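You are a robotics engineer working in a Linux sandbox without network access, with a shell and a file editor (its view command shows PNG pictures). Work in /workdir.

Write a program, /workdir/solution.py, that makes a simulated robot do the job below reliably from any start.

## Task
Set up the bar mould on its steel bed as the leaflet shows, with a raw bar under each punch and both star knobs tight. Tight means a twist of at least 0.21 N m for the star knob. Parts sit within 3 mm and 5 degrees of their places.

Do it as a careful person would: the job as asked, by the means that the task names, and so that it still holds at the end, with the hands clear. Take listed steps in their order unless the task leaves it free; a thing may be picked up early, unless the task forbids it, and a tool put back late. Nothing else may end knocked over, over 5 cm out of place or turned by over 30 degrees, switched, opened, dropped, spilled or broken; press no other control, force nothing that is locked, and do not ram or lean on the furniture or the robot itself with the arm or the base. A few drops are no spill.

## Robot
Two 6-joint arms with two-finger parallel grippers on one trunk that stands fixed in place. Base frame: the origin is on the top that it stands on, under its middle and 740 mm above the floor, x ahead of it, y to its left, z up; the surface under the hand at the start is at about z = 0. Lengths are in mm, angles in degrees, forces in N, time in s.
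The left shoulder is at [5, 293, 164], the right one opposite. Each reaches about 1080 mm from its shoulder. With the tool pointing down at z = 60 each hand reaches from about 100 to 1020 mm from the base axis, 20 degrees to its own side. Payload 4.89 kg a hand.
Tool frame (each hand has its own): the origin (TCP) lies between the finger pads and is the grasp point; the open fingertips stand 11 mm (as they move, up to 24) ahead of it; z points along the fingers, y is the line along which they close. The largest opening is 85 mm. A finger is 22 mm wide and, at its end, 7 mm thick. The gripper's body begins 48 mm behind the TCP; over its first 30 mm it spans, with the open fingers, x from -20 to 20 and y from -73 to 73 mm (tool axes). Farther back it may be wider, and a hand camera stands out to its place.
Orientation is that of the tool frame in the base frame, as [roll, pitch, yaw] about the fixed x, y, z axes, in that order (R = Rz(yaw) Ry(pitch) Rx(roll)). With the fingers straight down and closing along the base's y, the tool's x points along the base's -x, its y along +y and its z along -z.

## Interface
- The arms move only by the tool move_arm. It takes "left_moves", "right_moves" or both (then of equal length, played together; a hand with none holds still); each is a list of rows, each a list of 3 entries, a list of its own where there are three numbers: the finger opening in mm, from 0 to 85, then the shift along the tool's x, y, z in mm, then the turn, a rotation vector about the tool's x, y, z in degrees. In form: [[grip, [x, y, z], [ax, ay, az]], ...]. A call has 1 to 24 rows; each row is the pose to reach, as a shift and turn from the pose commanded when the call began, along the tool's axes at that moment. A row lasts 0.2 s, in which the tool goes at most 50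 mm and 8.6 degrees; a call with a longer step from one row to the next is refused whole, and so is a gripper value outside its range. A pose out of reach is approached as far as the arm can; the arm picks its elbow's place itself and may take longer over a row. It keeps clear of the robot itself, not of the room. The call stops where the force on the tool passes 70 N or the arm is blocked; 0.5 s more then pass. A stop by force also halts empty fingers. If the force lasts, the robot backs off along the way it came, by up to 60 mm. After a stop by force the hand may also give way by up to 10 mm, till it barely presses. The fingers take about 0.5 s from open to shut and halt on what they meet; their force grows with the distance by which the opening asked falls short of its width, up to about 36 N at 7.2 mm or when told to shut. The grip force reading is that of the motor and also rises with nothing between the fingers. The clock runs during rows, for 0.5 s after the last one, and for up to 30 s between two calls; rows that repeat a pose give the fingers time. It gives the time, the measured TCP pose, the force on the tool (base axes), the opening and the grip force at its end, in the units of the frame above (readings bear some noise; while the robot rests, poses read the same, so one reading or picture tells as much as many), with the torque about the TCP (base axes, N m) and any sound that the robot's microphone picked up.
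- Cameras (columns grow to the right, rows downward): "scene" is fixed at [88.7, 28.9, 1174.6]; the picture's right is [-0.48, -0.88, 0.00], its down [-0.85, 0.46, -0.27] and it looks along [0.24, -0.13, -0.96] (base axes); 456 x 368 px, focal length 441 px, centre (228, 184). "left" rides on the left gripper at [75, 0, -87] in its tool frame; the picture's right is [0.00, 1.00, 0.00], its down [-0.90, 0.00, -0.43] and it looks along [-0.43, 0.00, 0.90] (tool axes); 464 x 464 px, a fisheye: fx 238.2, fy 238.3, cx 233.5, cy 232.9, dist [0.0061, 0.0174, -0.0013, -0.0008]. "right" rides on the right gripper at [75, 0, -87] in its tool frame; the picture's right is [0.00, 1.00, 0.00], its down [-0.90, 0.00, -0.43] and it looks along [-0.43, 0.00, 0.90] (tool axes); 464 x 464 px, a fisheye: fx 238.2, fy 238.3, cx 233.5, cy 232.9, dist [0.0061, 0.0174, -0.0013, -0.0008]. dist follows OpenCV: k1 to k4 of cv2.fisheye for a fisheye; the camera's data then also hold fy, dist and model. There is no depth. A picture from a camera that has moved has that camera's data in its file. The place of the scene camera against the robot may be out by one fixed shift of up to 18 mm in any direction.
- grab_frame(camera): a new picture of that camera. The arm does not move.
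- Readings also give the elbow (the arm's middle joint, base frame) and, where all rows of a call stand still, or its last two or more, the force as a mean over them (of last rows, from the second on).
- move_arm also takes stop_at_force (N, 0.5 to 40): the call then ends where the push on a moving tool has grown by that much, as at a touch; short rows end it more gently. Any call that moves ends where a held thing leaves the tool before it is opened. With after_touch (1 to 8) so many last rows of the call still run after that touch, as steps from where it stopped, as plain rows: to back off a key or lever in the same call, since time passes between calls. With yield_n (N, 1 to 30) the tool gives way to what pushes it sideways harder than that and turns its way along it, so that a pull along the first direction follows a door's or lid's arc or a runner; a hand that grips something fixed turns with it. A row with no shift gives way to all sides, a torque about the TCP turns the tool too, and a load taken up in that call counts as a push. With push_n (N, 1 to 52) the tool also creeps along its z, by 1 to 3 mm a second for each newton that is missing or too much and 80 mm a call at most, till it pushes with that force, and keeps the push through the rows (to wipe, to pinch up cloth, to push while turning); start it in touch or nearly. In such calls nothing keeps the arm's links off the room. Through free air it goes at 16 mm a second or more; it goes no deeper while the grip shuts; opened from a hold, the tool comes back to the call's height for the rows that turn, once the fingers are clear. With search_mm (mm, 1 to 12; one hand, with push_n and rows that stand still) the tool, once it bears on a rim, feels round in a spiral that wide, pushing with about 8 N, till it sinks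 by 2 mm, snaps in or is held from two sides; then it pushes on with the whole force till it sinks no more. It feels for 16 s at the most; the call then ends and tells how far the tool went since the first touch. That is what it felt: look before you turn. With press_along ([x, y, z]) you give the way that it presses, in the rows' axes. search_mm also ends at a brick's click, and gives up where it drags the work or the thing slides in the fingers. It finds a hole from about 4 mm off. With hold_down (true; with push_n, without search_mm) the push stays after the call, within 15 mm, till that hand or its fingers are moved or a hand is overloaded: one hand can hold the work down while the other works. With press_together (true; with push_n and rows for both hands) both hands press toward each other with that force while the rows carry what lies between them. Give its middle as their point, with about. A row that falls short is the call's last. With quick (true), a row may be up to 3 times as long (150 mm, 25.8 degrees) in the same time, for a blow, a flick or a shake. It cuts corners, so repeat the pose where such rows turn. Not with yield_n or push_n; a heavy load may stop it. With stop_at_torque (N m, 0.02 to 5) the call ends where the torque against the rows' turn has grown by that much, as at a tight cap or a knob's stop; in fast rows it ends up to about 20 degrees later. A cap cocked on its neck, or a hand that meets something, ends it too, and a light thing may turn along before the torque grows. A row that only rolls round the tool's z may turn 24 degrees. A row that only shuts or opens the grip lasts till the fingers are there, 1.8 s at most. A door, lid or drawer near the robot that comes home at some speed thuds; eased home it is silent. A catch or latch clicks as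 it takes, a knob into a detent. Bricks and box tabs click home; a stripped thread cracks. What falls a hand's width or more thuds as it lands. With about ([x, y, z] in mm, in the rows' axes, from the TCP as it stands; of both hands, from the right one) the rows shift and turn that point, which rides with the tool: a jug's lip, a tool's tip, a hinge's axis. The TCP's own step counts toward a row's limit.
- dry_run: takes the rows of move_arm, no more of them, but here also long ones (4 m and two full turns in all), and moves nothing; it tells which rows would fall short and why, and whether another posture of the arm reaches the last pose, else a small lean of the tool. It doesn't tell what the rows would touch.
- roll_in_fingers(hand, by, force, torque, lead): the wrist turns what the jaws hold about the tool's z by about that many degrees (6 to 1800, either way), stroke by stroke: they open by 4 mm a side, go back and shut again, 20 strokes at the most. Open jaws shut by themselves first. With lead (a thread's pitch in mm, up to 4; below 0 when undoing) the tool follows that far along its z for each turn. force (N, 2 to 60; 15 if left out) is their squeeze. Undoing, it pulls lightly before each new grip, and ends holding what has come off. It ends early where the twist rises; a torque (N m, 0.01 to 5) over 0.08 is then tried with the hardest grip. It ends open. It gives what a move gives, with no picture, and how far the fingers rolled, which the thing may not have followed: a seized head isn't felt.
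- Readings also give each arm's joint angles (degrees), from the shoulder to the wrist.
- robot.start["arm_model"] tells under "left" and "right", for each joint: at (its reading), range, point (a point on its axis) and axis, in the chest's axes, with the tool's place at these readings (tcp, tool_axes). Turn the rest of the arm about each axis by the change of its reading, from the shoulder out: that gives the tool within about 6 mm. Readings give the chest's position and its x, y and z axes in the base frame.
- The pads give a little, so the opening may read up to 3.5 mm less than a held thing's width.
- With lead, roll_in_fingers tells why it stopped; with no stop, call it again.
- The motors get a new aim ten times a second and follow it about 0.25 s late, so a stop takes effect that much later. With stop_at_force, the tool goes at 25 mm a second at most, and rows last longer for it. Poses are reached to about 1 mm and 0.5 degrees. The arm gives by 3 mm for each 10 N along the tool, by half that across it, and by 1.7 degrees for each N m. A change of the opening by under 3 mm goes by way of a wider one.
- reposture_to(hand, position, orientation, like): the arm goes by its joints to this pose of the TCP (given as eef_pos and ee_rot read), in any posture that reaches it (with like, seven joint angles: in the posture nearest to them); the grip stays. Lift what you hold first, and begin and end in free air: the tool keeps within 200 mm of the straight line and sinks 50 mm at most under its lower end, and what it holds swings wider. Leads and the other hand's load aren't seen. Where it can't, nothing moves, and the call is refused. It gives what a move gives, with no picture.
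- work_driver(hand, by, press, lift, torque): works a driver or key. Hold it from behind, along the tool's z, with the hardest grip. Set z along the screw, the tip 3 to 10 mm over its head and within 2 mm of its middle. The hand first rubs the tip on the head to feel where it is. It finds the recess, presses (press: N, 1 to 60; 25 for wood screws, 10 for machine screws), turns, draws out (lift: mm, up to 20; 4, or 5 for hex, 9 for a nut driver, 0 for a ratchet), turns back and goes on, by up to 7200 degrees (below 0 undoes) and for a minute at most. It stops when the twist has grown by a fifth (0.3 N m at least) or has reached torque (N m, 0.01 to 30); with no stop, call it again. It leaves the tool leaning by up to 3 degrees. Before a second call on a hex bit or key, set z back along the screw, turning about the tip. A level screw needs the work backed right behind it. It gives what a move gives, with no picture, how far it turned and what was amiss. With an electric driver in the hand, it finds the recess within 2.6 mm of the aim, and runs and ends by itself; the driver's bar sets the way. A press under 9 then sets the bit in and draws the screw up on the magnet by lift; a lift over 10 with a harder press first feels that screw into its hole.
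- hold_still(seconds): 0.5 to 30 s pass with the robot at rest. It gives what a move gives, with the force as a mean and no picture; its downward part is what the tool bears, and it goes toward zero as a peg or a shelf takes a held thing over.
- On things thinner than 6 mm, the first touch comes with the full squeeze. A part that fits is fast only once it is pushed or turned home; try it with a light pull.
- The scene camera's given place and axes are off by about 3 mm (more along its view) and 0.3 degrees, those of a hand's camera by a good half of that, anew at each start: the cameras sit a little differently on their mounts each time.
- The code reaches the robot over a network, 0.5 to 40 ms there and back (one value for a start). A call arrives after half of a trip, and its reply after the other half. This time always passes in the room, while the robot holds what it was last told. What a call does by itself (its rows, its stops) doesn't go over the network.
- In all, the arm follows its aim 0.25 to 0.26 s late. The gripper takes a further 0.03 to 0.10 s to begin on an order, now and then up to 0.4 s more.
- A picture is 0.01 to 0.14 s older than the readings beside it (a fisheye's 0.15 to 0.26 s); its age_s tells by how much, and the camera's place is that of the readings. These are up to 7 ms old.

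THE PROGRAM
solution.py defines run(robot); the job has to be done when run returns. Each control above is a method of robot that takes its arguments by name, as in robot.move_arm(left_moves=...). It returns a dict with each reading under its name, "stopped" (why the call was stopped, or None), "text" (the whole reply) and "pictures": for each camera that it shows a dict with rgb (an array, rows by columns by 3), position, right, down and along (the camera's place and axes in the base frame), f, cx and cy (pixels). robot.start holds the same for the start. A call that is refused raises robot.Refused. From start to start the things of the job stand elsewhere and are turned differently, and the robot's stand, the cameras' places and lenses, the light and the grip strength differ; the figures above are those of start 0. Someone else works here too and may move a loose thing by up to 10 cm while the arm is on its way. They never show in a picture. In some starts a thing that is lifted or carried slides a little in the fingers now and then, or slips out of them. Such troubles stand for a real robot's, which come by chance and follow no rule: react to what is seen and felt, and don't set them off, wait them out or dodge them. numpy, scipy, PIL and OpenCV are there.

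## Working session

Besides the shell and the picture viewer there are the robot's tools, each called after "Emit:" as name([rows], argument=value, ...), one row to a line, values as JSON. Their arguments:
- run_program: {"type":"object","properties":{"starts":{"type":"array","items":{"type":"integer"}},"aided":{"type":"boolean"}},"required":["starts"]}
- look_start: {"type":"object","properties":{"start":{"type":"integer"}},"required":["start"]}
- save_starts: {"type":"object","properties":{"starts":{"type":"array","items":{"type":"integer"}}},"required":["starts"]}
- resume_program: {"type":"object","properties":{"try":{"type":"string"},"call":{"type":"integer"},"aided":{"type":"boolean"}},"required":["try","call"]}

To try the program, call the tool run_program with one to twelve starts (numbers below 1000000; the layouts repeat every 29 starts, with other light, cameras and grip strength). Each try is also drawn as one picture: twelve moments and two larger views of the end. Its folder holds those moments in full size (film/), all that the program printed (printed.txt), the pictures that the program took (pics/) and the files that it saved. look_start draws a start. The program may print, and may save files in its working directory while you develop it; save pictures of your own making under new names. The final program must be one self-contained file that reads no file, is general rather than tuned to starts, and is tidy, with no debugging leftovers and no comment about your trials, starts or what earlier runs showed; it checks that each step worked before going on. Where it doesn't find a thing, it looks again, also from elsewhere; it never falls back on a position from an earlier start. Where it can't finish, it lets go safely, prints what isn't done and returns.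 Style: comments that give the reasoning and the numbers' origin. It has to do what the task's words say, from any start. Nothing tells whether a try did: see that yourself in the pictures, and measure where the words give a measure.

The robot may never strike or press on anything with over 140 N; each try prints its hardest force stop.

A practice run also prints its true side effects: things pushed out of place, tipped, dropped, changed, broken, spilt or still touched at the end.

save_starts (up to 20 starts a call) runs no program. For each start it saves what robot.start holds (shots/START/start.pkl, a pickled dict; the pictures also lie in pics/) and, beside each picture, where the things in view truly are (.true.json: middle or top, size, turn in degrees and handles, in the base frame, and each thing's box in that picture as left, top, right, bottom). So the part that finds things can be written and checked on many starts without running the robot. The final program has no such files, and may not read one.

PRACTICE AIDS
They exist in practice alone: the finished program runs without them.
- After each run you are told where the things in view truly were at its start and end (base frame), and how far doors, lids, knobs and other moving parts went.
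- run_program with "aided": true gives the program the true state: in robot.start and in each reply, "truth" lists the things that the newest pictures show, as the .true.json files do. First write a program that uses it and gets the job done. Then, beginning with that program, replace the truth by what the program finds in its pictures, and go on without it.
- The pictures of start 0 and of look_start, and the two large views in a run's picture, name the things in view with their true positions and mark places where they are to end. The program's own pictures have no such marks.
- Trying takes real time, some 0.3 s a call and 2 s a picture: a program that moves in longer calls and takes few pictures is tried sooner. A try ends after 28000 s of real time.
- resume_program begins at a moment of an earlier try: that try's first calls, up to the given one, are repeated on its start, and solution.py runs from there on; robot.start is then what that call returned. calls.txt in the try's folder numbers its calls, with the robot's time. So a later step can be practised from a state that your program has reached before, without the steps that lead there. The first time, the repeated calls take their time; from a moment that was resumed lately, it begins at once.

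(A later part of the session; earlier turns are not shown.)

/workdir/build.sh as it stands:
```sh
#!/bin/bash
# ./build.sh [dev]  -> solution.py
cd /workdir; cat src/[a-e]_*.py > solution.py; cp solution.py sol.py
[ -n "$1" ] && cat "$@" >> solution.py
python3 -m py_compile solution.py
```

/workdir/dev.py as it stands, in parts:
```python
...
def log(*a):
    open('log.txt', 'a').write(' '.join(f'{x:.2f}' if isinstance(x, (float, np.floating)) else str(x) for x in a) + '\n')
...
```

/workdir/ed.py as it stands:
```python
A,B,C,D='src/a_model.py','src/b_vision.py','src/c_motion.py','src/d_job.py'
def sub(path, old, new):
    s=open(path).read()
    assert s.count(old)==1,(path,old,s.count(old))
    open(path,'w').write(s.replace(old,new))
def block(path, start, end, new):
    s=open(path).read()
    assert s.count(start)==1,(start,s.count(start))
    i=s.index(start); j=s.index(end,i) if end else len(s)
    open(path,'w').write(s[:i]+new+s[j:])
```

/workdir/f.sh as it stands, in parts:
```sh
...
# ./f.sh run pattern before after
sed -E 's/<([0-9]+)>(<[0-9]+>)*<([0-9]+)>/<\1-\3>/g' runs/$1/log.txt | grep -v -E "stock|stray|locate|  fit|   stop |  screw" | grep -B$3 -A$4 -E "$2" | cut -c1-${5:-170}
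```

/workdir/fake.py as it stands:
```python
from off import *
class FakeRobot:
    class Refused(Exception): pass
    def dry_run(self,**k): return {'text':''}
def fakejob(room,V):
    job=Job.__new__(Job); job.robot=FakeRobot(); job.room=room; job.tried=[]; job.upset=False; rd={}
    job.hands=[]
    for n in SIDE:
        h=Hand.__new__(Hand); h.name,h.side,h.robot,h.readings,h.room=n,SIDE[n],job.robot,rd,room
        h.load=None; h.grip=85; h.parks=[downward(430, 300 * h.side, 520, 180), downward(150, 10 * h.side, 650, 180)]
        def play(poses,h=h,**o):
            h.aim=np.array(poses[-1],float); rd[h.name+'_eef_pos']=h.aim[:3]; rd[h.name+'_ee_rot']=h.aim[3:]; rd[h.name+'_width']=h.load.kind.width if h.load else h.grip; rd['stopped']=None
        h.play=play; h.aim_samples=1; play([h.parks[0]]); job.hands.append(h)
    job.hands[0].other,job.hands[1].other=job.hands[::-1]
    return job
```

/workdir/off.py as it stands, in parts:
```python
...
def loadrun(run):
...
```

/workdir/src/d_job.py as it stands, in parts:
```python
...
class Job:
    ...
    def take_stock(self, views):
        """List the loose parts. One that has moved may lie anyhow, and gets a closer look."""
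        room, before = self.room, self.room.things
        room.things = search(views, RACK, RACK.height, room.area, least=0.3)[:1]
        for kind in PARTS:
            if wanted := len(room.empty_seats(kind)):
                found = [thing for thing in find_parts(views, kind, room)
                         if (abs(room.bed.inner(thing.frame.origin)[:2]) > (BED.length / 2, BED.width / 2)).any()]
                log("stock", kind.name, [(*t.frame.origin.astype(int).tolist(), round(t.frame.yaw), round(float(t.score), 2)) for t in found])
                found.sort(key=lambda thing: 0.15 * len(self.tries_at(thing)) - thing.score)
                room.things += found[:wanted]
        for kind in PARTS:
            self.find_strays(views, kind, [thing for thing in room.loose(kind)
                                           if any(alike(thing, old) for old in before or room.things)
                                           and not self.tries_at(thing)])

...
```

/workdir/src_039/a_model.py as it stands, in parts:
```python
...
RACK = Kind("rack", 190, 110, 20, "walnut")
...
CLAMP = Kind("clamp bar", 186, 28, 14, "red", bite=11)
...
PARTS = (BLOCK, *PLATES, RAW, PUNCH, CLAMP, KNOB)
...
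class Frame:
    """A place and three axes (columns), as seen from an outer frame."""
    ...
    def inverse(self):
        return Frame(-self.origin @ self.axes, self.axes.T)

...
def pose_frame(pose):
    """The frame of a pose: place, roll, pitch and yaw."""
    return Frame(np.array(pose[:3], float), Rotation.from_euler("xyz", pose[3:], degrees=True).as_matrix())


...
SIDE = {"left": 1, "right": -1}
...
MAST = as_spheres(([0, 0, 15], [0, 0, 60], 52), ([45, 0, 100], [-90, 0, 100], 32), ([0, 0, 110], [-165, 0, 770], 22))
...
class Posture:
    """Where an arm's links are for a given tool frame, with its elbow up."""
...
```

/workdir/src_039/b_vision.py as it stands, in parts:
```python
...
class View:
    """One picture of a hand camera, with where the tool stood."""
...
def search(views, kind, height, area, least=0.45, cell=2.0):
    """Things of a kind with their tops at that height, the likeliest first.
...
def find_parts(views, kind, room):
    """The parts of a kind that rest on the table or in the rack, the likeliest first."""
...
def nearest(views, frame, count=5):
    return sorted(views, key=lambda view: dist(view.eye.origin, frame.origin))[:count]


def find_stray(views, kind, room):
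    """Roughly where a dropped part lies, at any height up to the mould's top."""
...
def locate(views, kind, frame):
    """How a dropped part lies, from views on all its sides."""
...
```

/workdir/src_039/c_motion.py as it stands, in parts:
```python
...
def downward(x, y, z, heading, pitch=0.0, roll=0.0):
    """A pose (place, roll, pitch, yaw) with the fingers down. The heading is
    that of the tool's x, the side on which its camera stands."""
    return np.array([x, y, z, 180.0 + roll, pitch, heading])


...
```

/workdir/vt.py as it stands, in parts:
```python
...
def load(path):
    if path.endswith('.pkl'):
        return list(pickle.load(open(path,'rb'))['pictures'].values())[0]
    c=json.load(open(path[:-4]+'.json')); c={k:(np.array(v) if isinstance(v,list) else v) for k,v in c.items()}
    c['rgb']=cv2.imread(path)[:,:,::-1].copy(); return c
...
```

View /workdir/v/last.png

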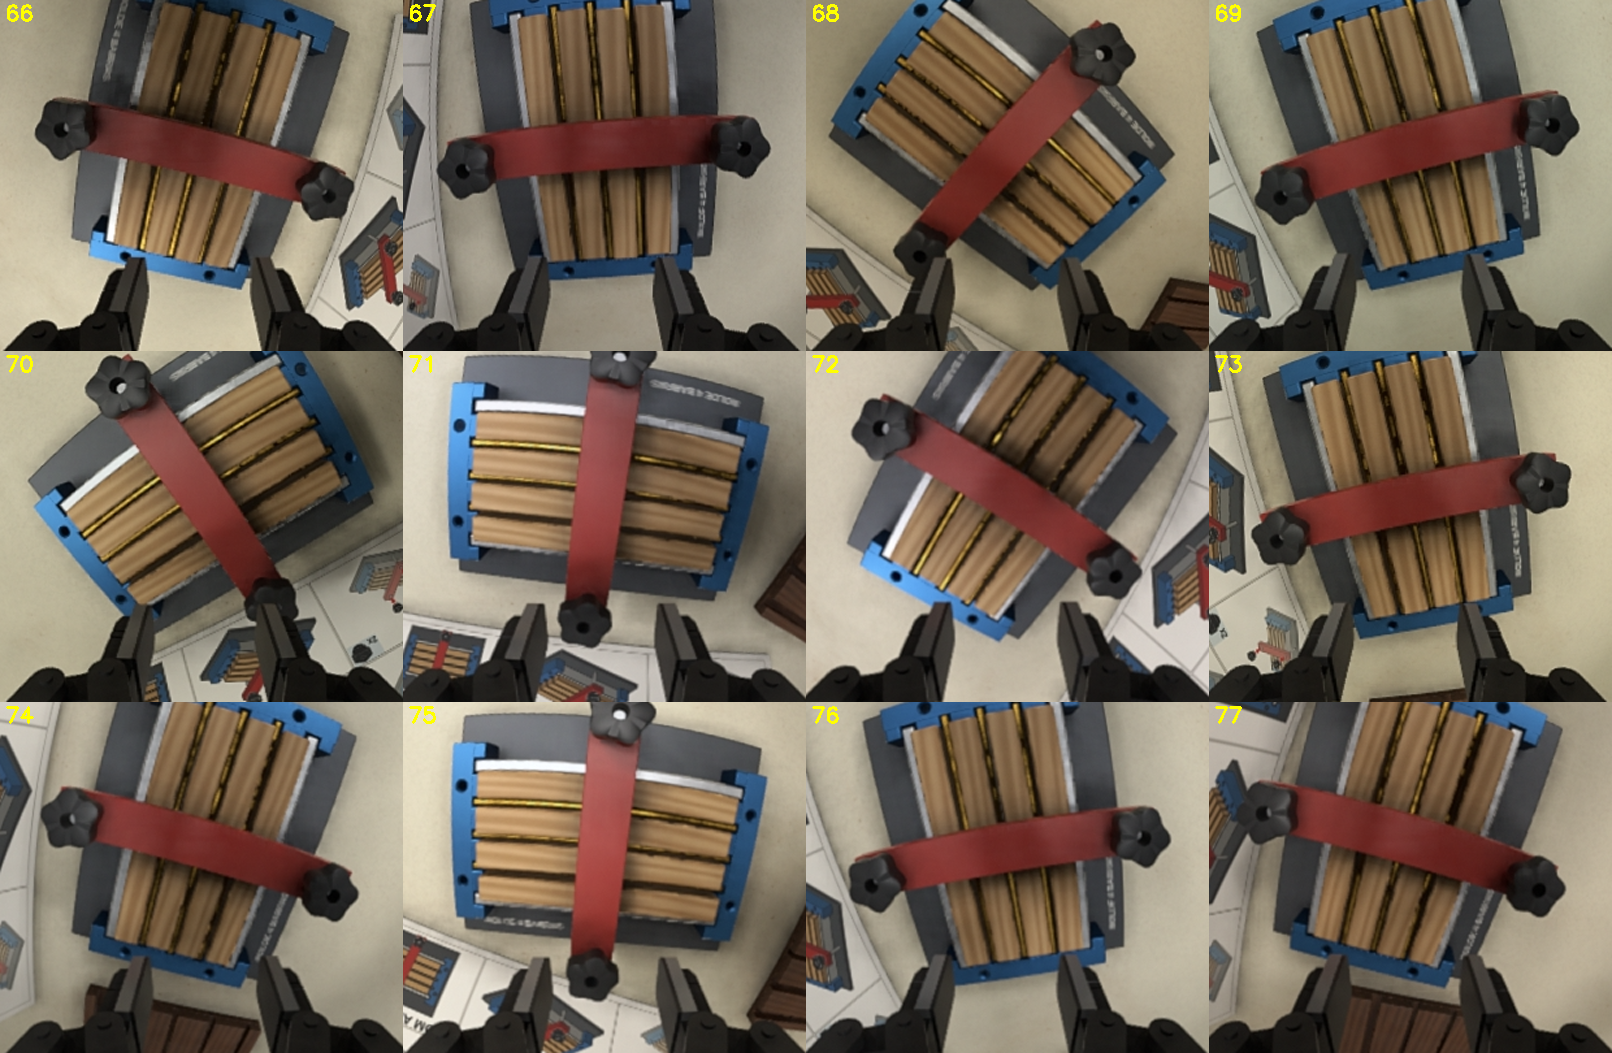

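```bash
cd /workdir && cat > meas.py <<'E'
import numpy as np,sys
S={'b':[(95.5,0),(-95.5,0)],'d':[(0,0),(0,23),(0,-23)],'w':[(0,48),(0,-48)],'p':[(0,s*y) for s in(1,-1) for y in(11.5,34.5)],'c':[(0,0)],'k':[(0,76),(0,-76)]}
for l in sys.stdin:
    n,bed,*gs=l.split('|'); x,y,a=map(float,bed.split()); a=np.radians(a); R=np.array([[np.cos(a),-np.sin(a)],[np.sin(a),np.cos(a)]]); o=[]
    for g in gs:
        k,*v=g.split(); P=(np.array(v,float).reshape(-1,2)-[x,y])@R
        o.append(f"{k} {max(np.linalg.norm(p-S[k],axis=1).min() for p in P):.1f}")
    print(n,*o)
E
python3 meas.py <<'E'
66|399 71 -91|b 398 -24 401 167|d 399 72 422 70 377 72|w 447 72 352 72|p 433 71 365 72 411 70 388 71|c 399 71|k 324 73 474 70
67|429 -76 -78|b 410 17 449 -170|d 451 -72 429 -77 407 -82|w 475 -66 382 -85|p 418 -78 440 -75 396 -84 463 -70|c 429 -77|k 502 -61 355 -92
68|351 -77 -90|b 352 -173 351 18|d 374 -78 351 -78 329 -78|w 399 -76 304 -78|p 318 -77 385 -77 340 -76 363 -77 362 -77
69|367 -92 -89|b 366 4 368 -187|d 390 -91 345 -93 367 -93|w 414 -90 320 -91|p 378 -93 333 -93 356 -92 401 -93|c 368 -93|k 442 -91 292 -93
70|449 -32 -87|b 455 -127 444 63|d 472 -31 449 -33 427 -34|w 402 -34 497 -29|p 415 -34 438 -34 461 -32 484 -31|c 449 -33|k 524 -28 374 -37
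71|415 45 -90|b 415 -50 415 140|d 392 46 415 45 438 45|w 367 46 462 46|p 426 45 404 45 381 46 449 45|c 415 45|k 340 45 490 45
72|434 -45 -104|b 457 48 412 -137|d 434 -45 456 -50 413 -39|w 388 -33 480 -56|p 468 -52 401 -36 446 -46 424 -41|c 435 -44|k 361 -27 507 -62
73|445 -31 -89|b 447 -126 444 65|d 446 -31 423 -30|w 398 -31 493 -29|p 479 -30 411 -30 457 -29 434 -31|c 445 -31|k 520 -29 370 -32
74|426 70 -93|b 431 165 422 -26|d 426 70 449 68 403 70|w 474 68 379 72|p 415 69 437 68 460 69 392 70|c 425 69|k 501 66 351 73
75|377 6 107|b 405 -85 349 97|d 399 12 377 6 355 0|w 332 -7 423 20|p 388 9 410 17 367 2 344 -4|c 376 5|k 305 -16 449 28
76|424 -78 -94|b 432 17 418 -173|d 447 -81 425 -79 402 -76|w 377 -73 472 -80|p 413 -77 390 -75 459 -81 436 -79|c 425 -78|k 350 -73 499 -83
77|445 -3 -90|b 445 -99 444 92|d 467 -3 445 -4 422 -3|w 397 -2 492 -4|p 456 -3 433 -3 410 -4 479 -3|c 444 -4|k 520 -3 370 -4
E
python3 - <<'E'
import glob,cv2,numpy as np,re
for s in (74,77):
    print(s, len(glob.glob(f'/workdir/runs/039_start{s}/pics/*.png')))
E
head -30 runs/039_start74/calls.txt | cut -c1-200
```

```text
66 b 0.8 d 1.2 w 1.8 p 0.9 c 0.0 k 1.2
67 b 1.0 d 1.3 w 1.0 p 1.4 c 1.0 k 1.6
68 b 1.1 d 1.4 w 1.4 p 1.5
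69 b 0.8 d 1.2 w 2.1 p 1.7 c 1.4 k 1.0
70 b 1.1 d 1.3 w 1.1 p 1.5 c 1.0 k 1.4
71 b 0.5 d 1.0 w 1.4 p 1.1 c 0.0 k 1.0
72 b 1.3 d 1.4 w 0.8 p 2.0 c 1.4 k 1.6
73 b 0.8 d 1.7 w 1.3 p 1.9 c 0.0 k 1.2
74 b 1.2 d 1.2 w 1.1 p 1.9 c 1.4 k 1.3
75 b 0.3 d 0.7 w 1.4 p 1.2 c 1.4 k 0.7
76 b 1.4 d 1.4 w 1.9 p 0.8 c 1.0 k 1.8
77 b 1.1 d 1.0 w 1.4 p 1.1 c 1.4 k 1.4
74 209
77 227
1 0.1 s grab_frame
2 0.2 s grab_frame
3 2.6 s move_arm
4 5.7 s move_arm
5 8.2 s move_arm
6 8.2 s grab_frame
7 10.6 s move_arm
8 10.6 s grab_frame
9 12.8 s move_arm
10 12.8 s grab_frame
11 14.9 s move_arm
12 15.0 s grab_frame
13 17.3 s move_arm
14 19.8 s move_arm
15 19.9 s grab_frame
16 22.2 s move_arm
17 22.2 s grab_frame
18 24.4 s move_arm
19 24.4 s grab_frame
20 26.6 s move_arm
21 26.6 s grab_frame
22 28.9 s move_arm
23 32.5 s dry_run
24 36.6 s move_arm
25 36.6 s grab_frame
26 36.7 s dry_run
27 40.8 s move_arm
28 40.9 s grab_frame
29 40.9 s dry_run
30 45.0 s move_arm
```

```bash
cd /workdir && cat > seq.py <<'E'
import sys,glob,cv2,numpy as np,re,json
r=sys.argv[1]
fs=sorted(glob.glob(f'runs/{r}/pics/*.png'),key=lambda f:int(re.findall(r'(\d+)_\w+\.png',f)[0]))
if len(sys.argv)==2:
    print(' '.join(f"{i}{f.split('_')[-1][0]}:{int(json.load(open(f[:-3]+'json'))['position'][2])}" for i,f in enumerate(fs)))
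else:
    ims=[]
    for i in eval(sys.argv[2]):
        im=cv2.resize(cv2.imread(fs[i])[20:380,50:414],None,fx=1,fy=1); cv2.putText(im,str(i),(5,20),0,0.7,(0,255,255),2); ims.append(im)
    while len(ims)%4: ims.append(0*ims[0])
    cv2.imwrite('v/seq.png',np.vstack([np.hstack(ims[i:i+4]) for i in range(0,len(ims),4)]))
E
python3 seq.py 039_start74; python3 seq.py 039_start77
```

```text
0s:1118 1l:347 2r:421 3l:347 4r:421 5l:396 6l:398 7l:384 8l:407 9r:397 10r:396 11r:379 12r:406 13r:244 14r:245 15r:245 16r:245 17l:246 18l:245 19l:246 20l:246 21l:196 22l:122 23l:245 24l:171 25l:247 26r:196 27r:119 28r:244 29r:168 30r:246 31l:211 32l:136 33l:245 34l:190 35l:248 36l:209 37l:135 38l:247 39l:188 40l:247 41l:211 42l:135 43l:246 44l:188 45l:244 46l:210 47l:135 48l:246 49l:189 50l:246 51l:208 52l:134 53l:246 54l:188 55l:247 56r:189 57r:113 58r:244 59r:175 60r:245 61r:190 62r:116 63r:245 64r:178 65r:244 66r:191 67r:115 68r:245 69r:178 70r:244 71l:190 72l:114 73l:247 74l:177 75l:245 76r:207 77r:132 78r:247 79r:193 80r:245 81r:207 82r:130 83r:244 84r:193 85r:246 86r:210 87r:133 88r:247 89r:194 90r:247 91r:207 92r:131 93r:245 94r:192 95r:246 96r:185 97r:114 98l:397 99l:395 100l:382 101l:407 102r:397 103r:396 104r:384 105r:405 106r:237 107r:236 108r:236 109r:237 110r:186 111r:132 112l:398 113l:400 114l:382 115l:409 116r:396 117r:394 118r:380 119r:408 120l:287 121l:287 122l:285 123l:284 124l:287 125l:287 126r:286 127r:287 128r:286 129r:286 130r:287 131r:287 132r:236 133r:237 134r:236 135r:236 136r:113 137r:77 138l:397 139l:398 140l:382 141l:408 142r:399 143r:398 144r:381 145r:404 146l:288 147l:287 148l:286 149l:285 150l:287 151l:286 152r:284 153r:288 154r:287 155r:286 156r:286 157r:286 158r:234 159r:235 160r:236 161r:236 162l:398 163l:397 164l:381 165l:407 166r:396 167r:393 168r:383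 169r:409 170l:287 171l:287 172l:287 173l:289 174l:286 175l:287 176r:286 177r:286 178r:283 179r:287 180r:286 181r:287 182r:236 183r:236 184r:236 185r:235 186r:187 187r:127 188l:187 189l:114 190l:247 191l:215 192l:244 193l:198 194l:121 195l:246 196l:222 197l:245 198r:196 199r:120 200r:244 201r:218 202r:245 203r:245 204r:245 205r:244 206r:246 207r:245 208r:245
0s:1079 1l:375 2r:431 3l:374 4r:431 5l:397 6l:400 7l:381 8l:406 9r:396 10r:398 11r:379 12r:407 13r:245 14r:244 15r:244 16r:245 17l:246 18l:245 19l:245 20l:246 21l:197 22l:121 23l:246 24l:168 25l:245 26l:195 27l:120 28l:246 29l:168 30l:247 31l:207 32l:133 33l:246 34l:187 35l:244 36l:211 37l:136 38l:247 39l:191 40l:245 41l:211 42l:136 43l:245 44l:190 45l:246 46l:211 47l:135 48l:397 49l:396 50l:382 51l:409 52r:395 53r:398 54r:381 55r:408 56l:238 57l:237 58l:237 59l:236 60l:196 61l:139 62l:211 63l:397 64l:396 65l:382 66l:407 67r:398 68r:398 69r:384 70r:409 71l:286 72l:285 73l:289 74l:288 75l:288 76r:286 77r:286 78r:286 79r:284 80r:287 81r:287 82l:237 83l:238 84l:237 85l:237 86l:237 87l:237 88l:239 89l:237 90l:194 91l:137 92l:208 93l:397 94l:397 95l:383 96l:408 97r:395 98r:399 99r:385 100r:405 101l:286 102l:286 103l:288 104l:286 105l:286 106r:287 107r:283 108r:286 109r:283 110r:287 111r:287 112l:237 113l:235 114l:238 115l:241 116l:202 117l:127 118l:246 119l:190 120l:246 121l:217 122l:154 123l:396 124l:399 125l:383 126l:407 127r:397 128r:399 129r:384 130r:409 131l:237 132l:237 133l:236 134l:236 135r:219 136r:152 137l:360 138l:311 139l:398 140l:398 141l:382 142l:405 143r:396 144r:396 145r:380 146r:406 147l:289 148l:284 149l:287 150l:287 151l:286 152r:287 153r:285 154r:285 155r:287 156r:286 157r:286 158l:189 159l:122 160r:377 161r:325 162r:245 163r:189 164r:245 165r:189 166r:114 167r:244 168r:177 169r:246 170r:189 171r:115 172r:245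 173r:177 174r:245 175r:190 176l:190 177l:116 178l:245 179l:179 180l:245 181l:191 182l:116 183l:245 184l:178 185l:247 186r:205 187r:132 188r:245 189r:194 190r:245 191r:206 192r:131 193r:243 194r:193 195r:246 196r:207 197r:133 198r:245 199r:196 200r:244 201r:208 202r:132 203r:245 204r:194 205r:246 206l:190 207l:115 208l:245 209l:215 210l:244 211r:198 212r:123 213r:245 214r:224 215r:245 216r:196 217r:123 218r:244 219r:222 220r:246 221r:246 222r:247 223r:246 224r:245 225r:244 226r:246
```

```bash
cd /workdir && python3 seq.py 039_start74 "[96,97,106,110,111,132,136,137,158,182,186,187]" && cp v/seq.png v/s74.png; python3 seq.py 039_start77 "[47,56,60,61,62,82,90,91,92,112,116,119,121,122,131,135]" && cp v/seq.png v/s77.png
```

```text
(no output)
```

View /workdir/v/s74.png

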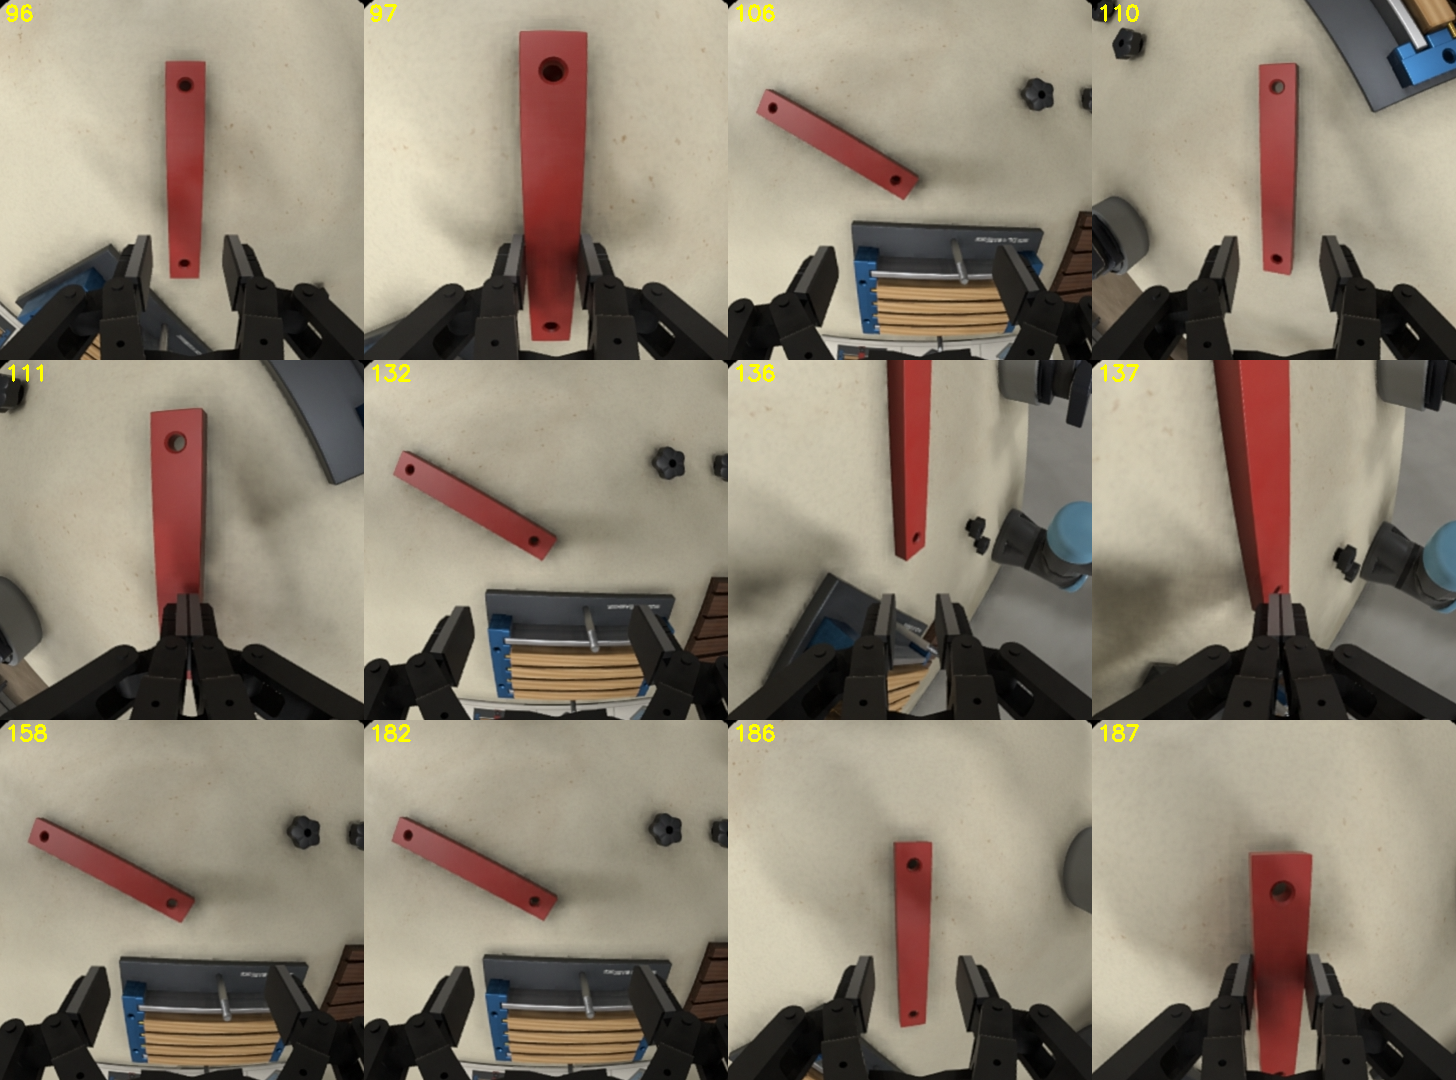

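View /workdir/v/s77.png

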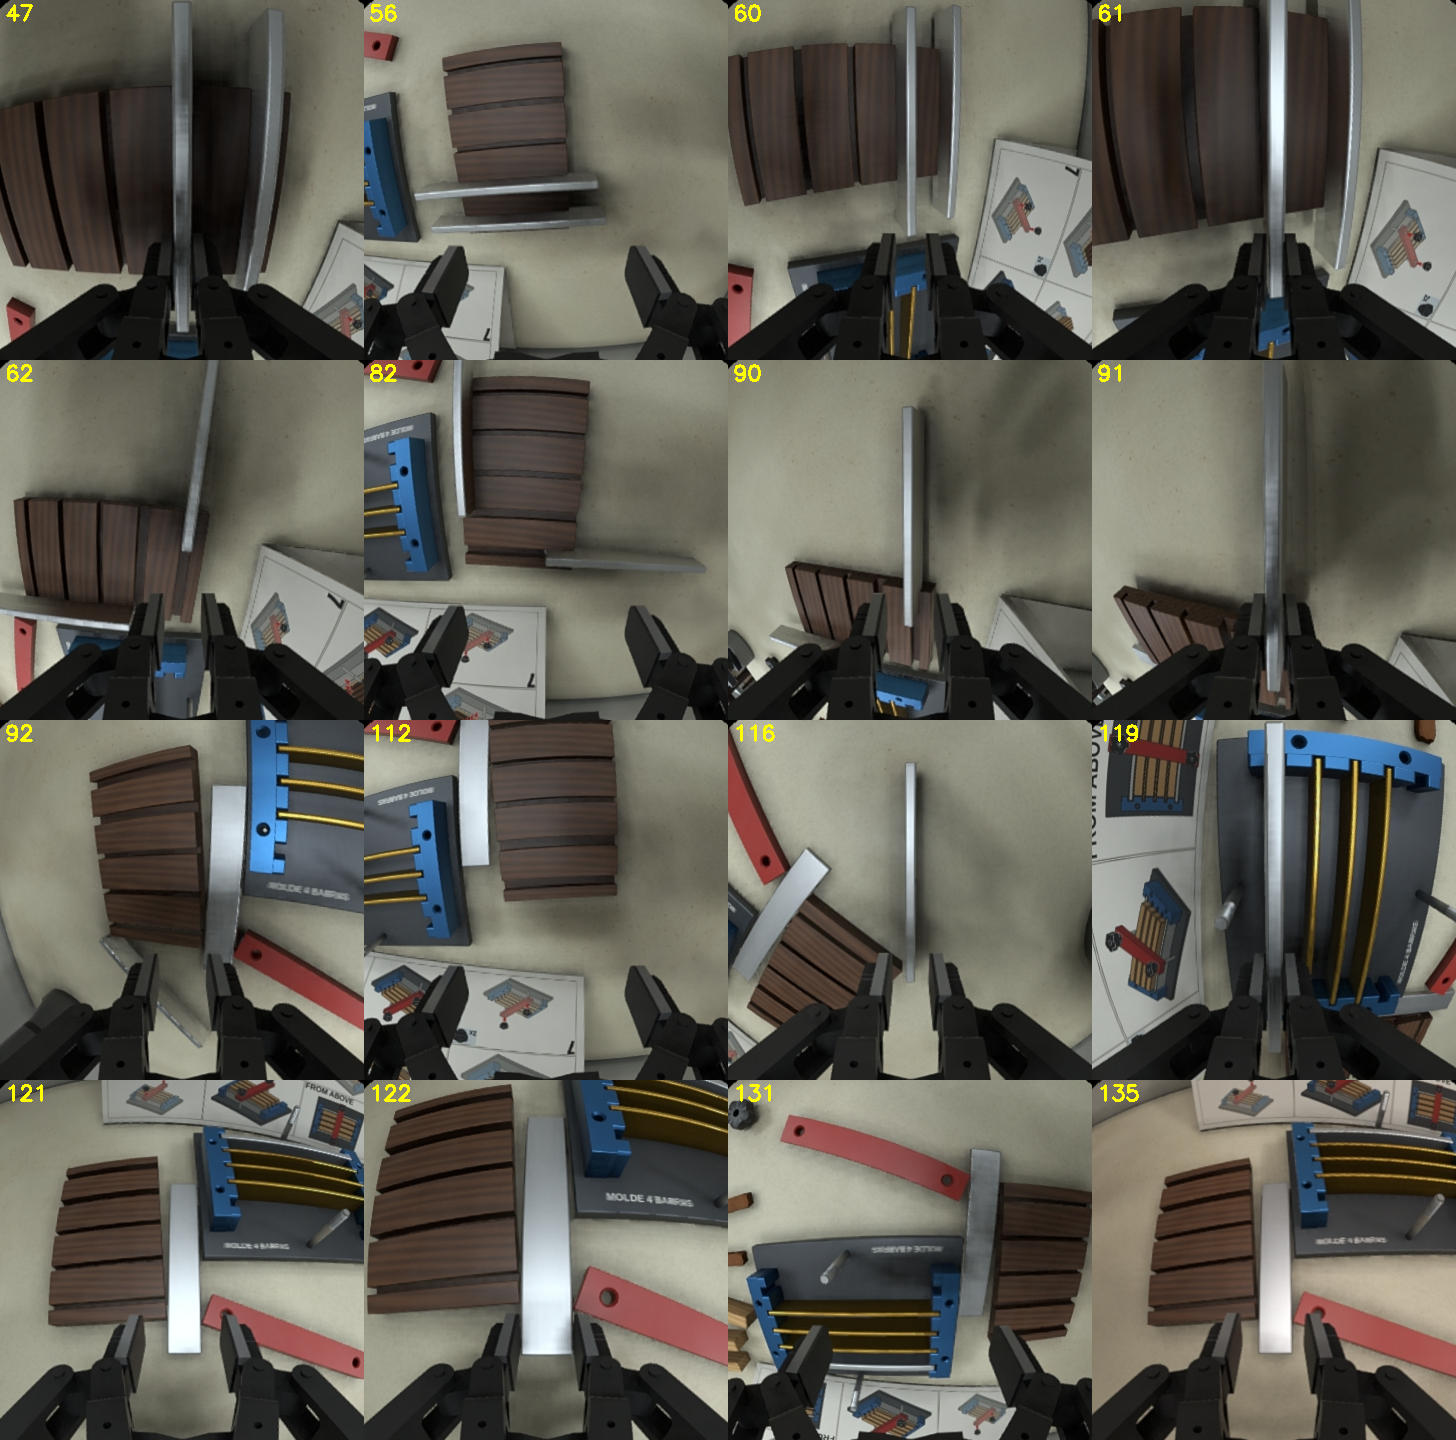

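```bash
cd /workdir && cat off.py; cat runs/039_start77/pics/$(ls runs/039_start77/pics | grep json | sed -n 20p); cat t16.py | head -40
```

```text
from sol import *
import sol, pickle, glob, json, time
np.set_printoptions(precision=2, suppress=True, linewidth=250)
sol.log=print
def loadrun(run):
    run=sorted(glob.glob(f'runs/{run}*'))[0]
    ms=[];f=open(run+'/views.pkl','rb')
    while True:
        try: ms.append(pickle.load(f))
        except EOFError: break
    fs=sorted((f for f in glob.glob(run+'/pics/*.png') if '/000_' not in f and 'scene' not in f),key=lambda f:int(f.split('/')[-1].split('_')[0]))
    if int(run.split('/')[-1][:3])>21: fs=fs[len(fs)-len(ms):]
    room=Room(); cams={}; V=[]
    if ms[-1]['bed'] is not None: room.bed=level(*ms[-1]['bed'])
    for m,f in zip(ms,fs):
        assert m['h'] in f,f
        rgb=cv2.imread(f)[:,:,::-1].copy(); tool=pose_frame(m['pose'])
        if m['h'] not in cams:
            c=json.load(open(f[:-4]+'.json')); c['rgb']=rgb; cams[m['h']]=Camera(c,tool)
        cams[m['h']].mount=Frame(*m['mount'])
        v=View(rgb,cams[m['h']],tool,min(m['width'],85),m['spheres'],room); v.file=f; V.append(v)
    room.corner,room.sheet=find_corner(V[:8]),find_leaflet(V[:8])
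    return room,V
def show(V,idx,n=4,s=1):
    import vt; vt.mont([cv2.imread(V[i].file) for i in idx],n,s=s)
{"position": [443.8, 33.2, 245.7], "right": [1.0, 0.0036, 0.001], "down": [0.0028, -0.9025, 0.4306], "along": [0.0024, -0.4306, -0.9025], "f": 238.2, "cx": 233.5, "cy": 232.9, "fy": 238.3, "dist": [0.0061, 0.0174, -0.0013, -0.0008], "model": "fisheye", "age_s": 0.158}from fake import *
import sys
sol.log=lambda *a:None
room,V=loadrun('036_start51'); rng=np.random.default_rng(int(sys.argv[1]))
bad=[];n=0;t0=time.time()
while time.time()-t0<400:
    i=rng.choice([0,5,7,11,15,16,17]); seat=room.seats[i]; k=seat.kind
    for j,s in enumerate(room.seats): s.filled=j<i
    th=Thing(k,level(rng.uniform(0,700),rng.uniform(-560,500),k.height,rng.uniform(0,360))); P=th.frame.outer(top_face(k))
    if not room.on_table(P).all() or min(np.hypot(*(P[:,:2]-c).T).min()-r for c,r in (((60,420),80),((60,-420),80),((0,0),55)))<0: continue
    if (abs(room.bed.inner(P)[:,:2])<(120,95)).all(axis=1).any(): continue
    if 200<th.frame.origin[0]<560 and abs(th.frame.origin[1])<400 and rng.random()<.8: continue
    room.things=[th]; job=fakejob(room,V); n+=1
    try: job.approach([th],seat)
    except Setback as e: bad.append((k.name[-4:],*th.frame.origin[:2].astype(int).tolist(),round(th.frame.yaw%180),str(e)[:8]))
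print(n,room.corner,room.sheet.origin,sorted(bad))
```

```bash
cd /workdir && python3 - <<'E'
from ed import *
sub(D,'''        for kind in PARTS:
            if wanted :=''','''        log("stock rack", [(*t.frame.origin.astype(int).tolist(), round(t.frame.yaw), round(float(t.score), 2)) for t in room.things])
        for kind in PARTS:
            if wanted :=''')
E
./build.sh dev.py
```

```text
(no output)
```

Emit:
run_program(starts=[74,77])

```text
start 74: the program ran to its end; ended at 1216 s after 911 calls; force stops 0; side effects: none; picture: runs/040_start74/film.png
truly, at the start (base frame, mm): steel mould bed middle [426.0, 70.0, 41.0], turned -93.0 degrees; slotted end block middle [272.0, 204.0, 15.0], turned -162.0 degrees; slotted end block middle [271.0, 419.0, 15.0], turned -179.0 degrees; brass divider middle [339.0, 301.0, 23.0], turned -91.0 degrees; brass divider middle [377.0, 300.0, 23.0], turned -91.0 degrees; brass divider middle [415.0, 299.0, 23.0], turned -91.0 degrees; thick side wall middle [453.0, 298.0, 23.0], turned -91.0 degrees; thick side wall middle [491.0, 297.0, 23.0], turned -91.0 degrees; raw paste bar middle [136.0, -261.0, 6.0], turned -33.0 degrees; wooden punch middle [398.0, -193.0, 16.0], turned -96.0 degrees; raw paste bar middle [114.0, -96.0, 6.0], turned 94.0 degrees; wooden punch middle [443.0, -205.0, 16.0], turned -90.0 degrees; raw paste bar middle [278.0, -260.0, 6.0], turned 111.0 degrees; wooden punch middle [504.0, -253.0, 16.0], turned 96.0 degrees; raw paste bar middle [352.0, -180.0, 6.0], turned -88.0 degrees; wooden punch middle [631.0, -203.0, 16.0], turned -11.0 degrees
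truly, at the end (base frame, mm): steel mould bed middle [426.0, 69.0, 41.0], turned -93.0 degrees; slotted end block middle [431.0, 165.0, 29.0], turned 87.0 degrees; slotted end block middle [422.0, -26.0, 29.0], turned -93.0 degrees; brass divider middle [426.0, 69.0, 29.0], turned -93.0 degrees; brass divider middle [448.0, 68.0, 29.0], turned -93.0 degrees; brass divider middle [403.0, 71.0, 29.0], turned -93.0 degrees; thick side wall middle [473.0, 68.0, 29.0], turned -93.0 degrees; thick side wall middle [379.0, 71.0, 29.0], turned -93.0 degrees; wooden punch middle [460.0, 69.0, 42.0], turned -93.0 degrees; wooden punch middle [415.0, 71.0, 42.0], turned -93.0 degrees; wooden punch middle [437.0, 69.0, 42.0], turned 87.0 degrees; wooden punch middle [392.0, 71.0, 42.0], turned -93.0 degrees; red clamp bar middle [426.0, 69.0, 65.0], turned 87.0 degrees; star knob middle [501.0, 66.0, 83.0], turned 53.0 degrees; star knob middle [351.0, 73.0, 82.0], turned -71.0 degrees
Setback: the punch slipped out of the fingers
The mould is set up; its knobs withstand 0.42 and 0.39 N m.

start 77: the program ran to its end; ended at 1150 s after 859 calls; force stops 0; side effects: none; picture: runs/040_start77/film.png
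truly, at the start (base frame, mm): steel mould bed middle [445.0, -3.0, 41.0], turned -90.0 degrees; slotted end block middle [222.0, 257.0, 15.0], turned -148.0 degrees; slotted end block middle [86.0, 134.0, 15.0], turned -178.0 degrees; brass divider middle [345.0, 231.0, 23.0], turned -86.0 degrees; brass divider middle [383.0, 234.0, 23.0], turned -86.0 degrees; brass divider middle [421.0, 236.0, 23.0], turned -86.0 degrees; thick side wall middle [459.0, 239.0, 23.0], turned -86.0 degrees; thick side wall middle [497.0, 241.0, 23.0], turned -86.0 degrees; raw paste bar middle [201.0, -291.0, 6.0], turned -90.0 degrees; wooden punch middle [120.0, -174.0, 16.0], turned -74.0 degrees; raw paste bar middle [237.0, -385.0, 6.0], turned -88.0 degrees; wooden punch middle [426.0, -222.0, 16.0], turned -105.0 degrees; raw paste bar middle [308.0, -196.0, 6.0], turned -87.0 degrees; wooden punch middle [490.0, -262.0, 16.0], turned -87.0 degrees; raw paste bar middle [368.0, -218.0, 6.0], turned -92.0 degrees; wooden punch middle [533.0, -275.0, 16.0], turned -86.0 degrees
truly, at the end (base frame, mm): steel mould bed middle [444.0, -3.0, 41.0], turned -90.0 degrees; slotted end block middle [444.0, 92.0, 29.0], turned 90.0 degrees; slotted end block middle [445.0, -99.0, 29.0], turned -89.0 degrees; brass divider middle [467.0, -3.0, 29.0], turned -90.0 degrees; brass divider middle [444.0, -2.0, 29.0], turned -90.0 degrees; brass divider middle [422.0, -3.0, 29.0], turned -90.0 degrees; thick side wall middle [492.0, -2.0, 29.0], turned -90.0 degrees; thick side wall middle [397.0, -3.0, 29.0], turned -90.0 degrees; wooden punch middle [455.0, -4.0, 42.0], turned -90.0 degrees; wooden punch middle [433.0, -4.0, 42.0], turned -90.0 degrees; wooden punch middle [410.0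, -3.0, 42.0], turned -90.0 degrees; wooden punch middle [478.0, -3.0, 42.0], turned -90.0 degrees; red clamp bar middle [444.0, -3.0, 64.0], turned -90.0 degrees; star knob middle [519.0, -3.0, 82.0], turned -42.0 degrees; star knob middle [369.0, -4.0, 82.0], turned -150.0 degrees
The mould is set up; its knobs withstand 0.45 and 0.39 N m.
```

```bash
cd /workdir && cat > off2.py <<'E'
from off import *
def loadfinal(run, ref):
    room,V0=loadrun(ref); cams={('left' if 'left' in v.file else 'right'):v.camera for v in V0}
    fs=sorted(glob.glob(f'runs/{run}/pics/*.png'),key=lambda f:int(f.split('/')[-1].split('_')[0])); V=[]
    for n,f in enumerate(fs):
        if 'scene' in f: V.append(None); continue
        h='left' if 'left' in f else 'right'; c=json.load(open(f[:-4]+'.json'))
        F=Frame(np.array(c['position']),Rotation.from_matrix(np.column_stack([c[k] for k in('right','down','along')])).as_matrix())
        tool=F@cams[h].given_mount.inverse(); s=SIDE[h]
        sp=np.vstack([MAST,Posture(s,tool).upper,Posture(-s,pose_frame(downward(430,-300*s,520,180))).spheres])
        v=View(cv2.imread(f)[:,:,::-1].copy(),cams[h],tool,85,sp,room); v.file=f; v.n=n; V.append(v)
    return room,V
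def P(t): return (t.kind.width,*t.frame.origin.round(1).tolist(),*Rotation.from_matrix(t.frame.axes).as_euler('xyz',degrees=True).round().tolist(),round(float(t.score),2))
E
cat > t17.py <<'E'
from off2 import *
room,V=loadfinal('039_start74','040_start74')
for sw,cl in ((range(98,106),range(106,110)),(range(112,132),range(132,136)),(range(138,158),range(158,162))):
    views=[V[i] for i in sw]; close=[V[i] for i in cl]
    print([P(t) for t in find_parts(views,CLAMP,room)])
    hint=find_stray(views,CLAMP,room)
    print(P(locate(nearest(views+close,hint.frame,6),CLAMP,hint.frame)))
room,V=loadfinal('039_start77','040_start77')
for sw in (range(5,13),range(48,56),range(63,82),range(93,112),range(123,131)):
    print('rack',[P(t) for t in search([V[i] for i in sw],RACK,RACK.height,room.area,least=0.1)])
E
python3 t17.py; grep -h "stock rack" runs/040*/log.txt | sed -E 's/<[0-9]+>//g'
```

```text
[(28, 240.8, -52.8, 14.0, 0.0, -0.0, 57.0, 0.72)]
  stray [([242.0, -53.0, 14.0], 58, 28, 0.9), ([244.0, -53.0, 26.0], 58, 28, 0.64), ([248.0, -51.0, 38.0], 58, 28, 0.5), ([240.0, -51.0, 28.0], 56, 14, 0.43), ([241.0, -53.0, 11.0], 57, 28, 0.92), ([241.0, -53.0, 12.0], 57, 28, 0.92), ([241.0, -53.0, 11.0], 57, 28, 0.93), ([236.0, -48.0, 20.0], 56, 14, 0.9)]
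  locate 28 [240.73 -53.31  10.23] [-4.37 -0.01 56.86] 0.9372754
     fit 28 [240.52 -52.53  14.29] [ 1.97 -0.02 56.95] 0.7299076549761858
  locate 14 [247.99 -56.79  17.  ] [45.03  0.07 56.83] 0.91336316
     fit 14 [248.45 -57.28  19.18] [49.11 -0.11 56.95] 0.6766243052073804
(28, 240.5, -52.5, 14.3, 2.0, -0.0, 57.0, 0.73)
[(28, 230.6, -44.8, 14.0, 0.0, -0.0, 57.0, 0.77)]
  stray [([232.0, -45.0, 14.0], 58, 28, 0.9), ([236.0, -45.0, 26.0], 58, 28, 0.65), ([240.0, -47.0, 38.0], 58, 28, 0.46), ([232.0, -41.0, 28.0], 58, 14, 0.39), ([230.0, -45.0, 12.0], 57, 28, 0.93), ([231.0, -45.0, 13.0], 57, 28, 0.93), ([231.0, -45.0, 13.0], 57, 28, 0.93), ([225.0, -40.0, 18.0], 57, 14, 0.92)]
  locate 28 [230.85 -45.53  10.88] [ 3.13 -0.76 57.06] 0.9438113
     fit 28 [232.02 -46.54  15.15] [14.43  0.05 57.08] 0.6896657870586909
  locate 14 [223.44 -41.56  19.21] [-42.27  -0.44  56.79] 0.895683
     fit 14 [222.51 -40.15  19.16] [-51.7    0.02  56.9 ] 0.6681379534844796
(28, 232.0, -46.5, 15.1, 14.0, 0.0, 57.0, 0.69)
[(28, 226.4, -42.3, 14.0, 0.0, 0.0, 60.0, 0.73)]
  stray [([228.0, -43.0, 14.0], 60, 28, 0.89), ([232.0, -43.0, 26.0], 60, 28, 0.63), ([238.0, -43.0, 38.0], 60, 28, 0.46), ([228.0, -37.0, 28.0], 62, 14, 0.38), ([227.0, -43.0, 12.0], 59, 28, 0.93), ([226.0, -43.0, 12.0], 59, 28, 0.92), ([226.0, -42.0, 12.0], 60, 28, 0.92), ([220.0, -39.0, 20.0], 59, 14, 0.91)]
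  locate 28 [226.64 -42.64  10.15] [ 4.07 -0.1  59.53] 0.9449709
     fit 28 [227.87 -43.87  15.49] [13.82  0.05 59.61] 0.7024204254039088
  locate 14 [220.6  -36.99  19.82] [-41.63   0.22  59.82] 0.89285153
     fit 14 [218.29 -37.9   19.7 ] [-51.53  -0.06  59.45] 0.6890765580026279
(28, 227.9, -43.9, 15.5, 14.0, 0.0, 60.0, 0.7)
rack [(110, 424.0, 237.0, 20.0, 0.0, 0.0, 4.0, 0.53), (110, 690.0, 223.0, 20.0, 0.0, 0.0, 166.0, 0.16)]
rack [(110, 420.0, 237.0, 20.0, 0.0, 0.0, 2.0, 0.62), (110, 706.0, 223.0, 20.0, 0.0, 0.0, 170.0, 0.12)]
rack [(110, 424.0, 199.0, 20.0, 0.0, 0.0, 176.0, 0.59), (110, 670.0, 221.0, 20.0, 0.0, 0.0, 140.0, 0.18), (110, 272.0, 25.0, 20.0, 0.0, 0.0, 68.0, 0.1)]
rack [(110, 390.0, 207.0, 20.0, 0.0, 0.0, 4.0, 0.63), (110, 682.0, 221.0, 20.0, 0.0, 0.0, 90.0, 0.14)]
rack [(110, 390.0, 207.0, 20.0, 0.0, 0.0, 4.0, 0.61), (110, 502.0, -293.0, 20.0, 0.0, 0.0, 98.0, 0.12), (110, 556.0, -73.0, 20.0, 0.0, 0.0, 84.0, 0.11)]
stock rack [(416, 298, 20, 178, 0.57)]
stock rack [(414, 300, 20, 178, 0.75)]
stock rack [(420, 235, 20, 4, 0.54)]
```

```bash
cd /workdir && ls runs/039_start77/film; python3 - <<'E'
from off2 import *
room,V=loadfinal('039_start77','040_start77')
for i in (46,47,60,61,62,63,90,91,92,93,116,117,121,122,135,136): print(i,V[i].file.split('/')[-1],V[i].tool.origin,Rotation.from_matrix(V[i].tool.axes).as_euler('xyz',degrees=True))
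E
python3 seq.py 039_start77 "[57,58,59,61,83,84,86,87,88,89,90,91,92,113,114,115]"
```

```text
00_0s.png
01_58s.png
02_122s.png
03_175s.png
04_269s.png
05_430s.png
06_679s.png
07_897s.png
08_1107s.png
09_1296s.png
10_1599s.png
11_1897s.png
46 239_left.png [462.17 207.83 124.04] [179.86  -0.2   93.41]
47 246_left.png [458.97 209.24  48.14] [179.89  -0.2   93.45]
60 291_left.png [427.16 168.   116.1 ] [156.51  -0.19  93.48]
61 298_left.png [457.39 169.06  59.21] [156.53   0.21  93.5 ]
62 314_left.png [498.3  210.14 123.55] [179.97  -0.27  93.56]
63 328_left.png [540.35 262.15 310.32] [-179.97   -0.29  179.92]
90 421_left.png [533.67 284.49 115.02] [-161.51    2.71   86.2 ]
91 429_left.png [506.42 280.75  58.38] [-161.74    2.84   85.92]
92 444_left.png [336.69 118.74 128.18] [-157.38    0.07   -0.32]
93 451_left.png [570.28 289.97 310.49] [-179.93   -0.01  179.83]
116 528_left.png [247.89 222.09 115.68] [ 179.78    0.06 -135.15]
117 534_left.png [246.52 220.    40.31] [-179.97    0.08 -135.2 ]
121 557_left.png [267.98 135.11 102.31] [177.78 -39.84   0.13]
122 565_left.png [271.96 131.7   41.65] [179.77 -30.09  -1.21]
135 610_right.png [265.04 121.03 104.85] [-171.59  -39.46   -6.44]
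136 620_right.png [268.2  131.69  39.6 ] [-179.94  -30.13   -1.31]
```

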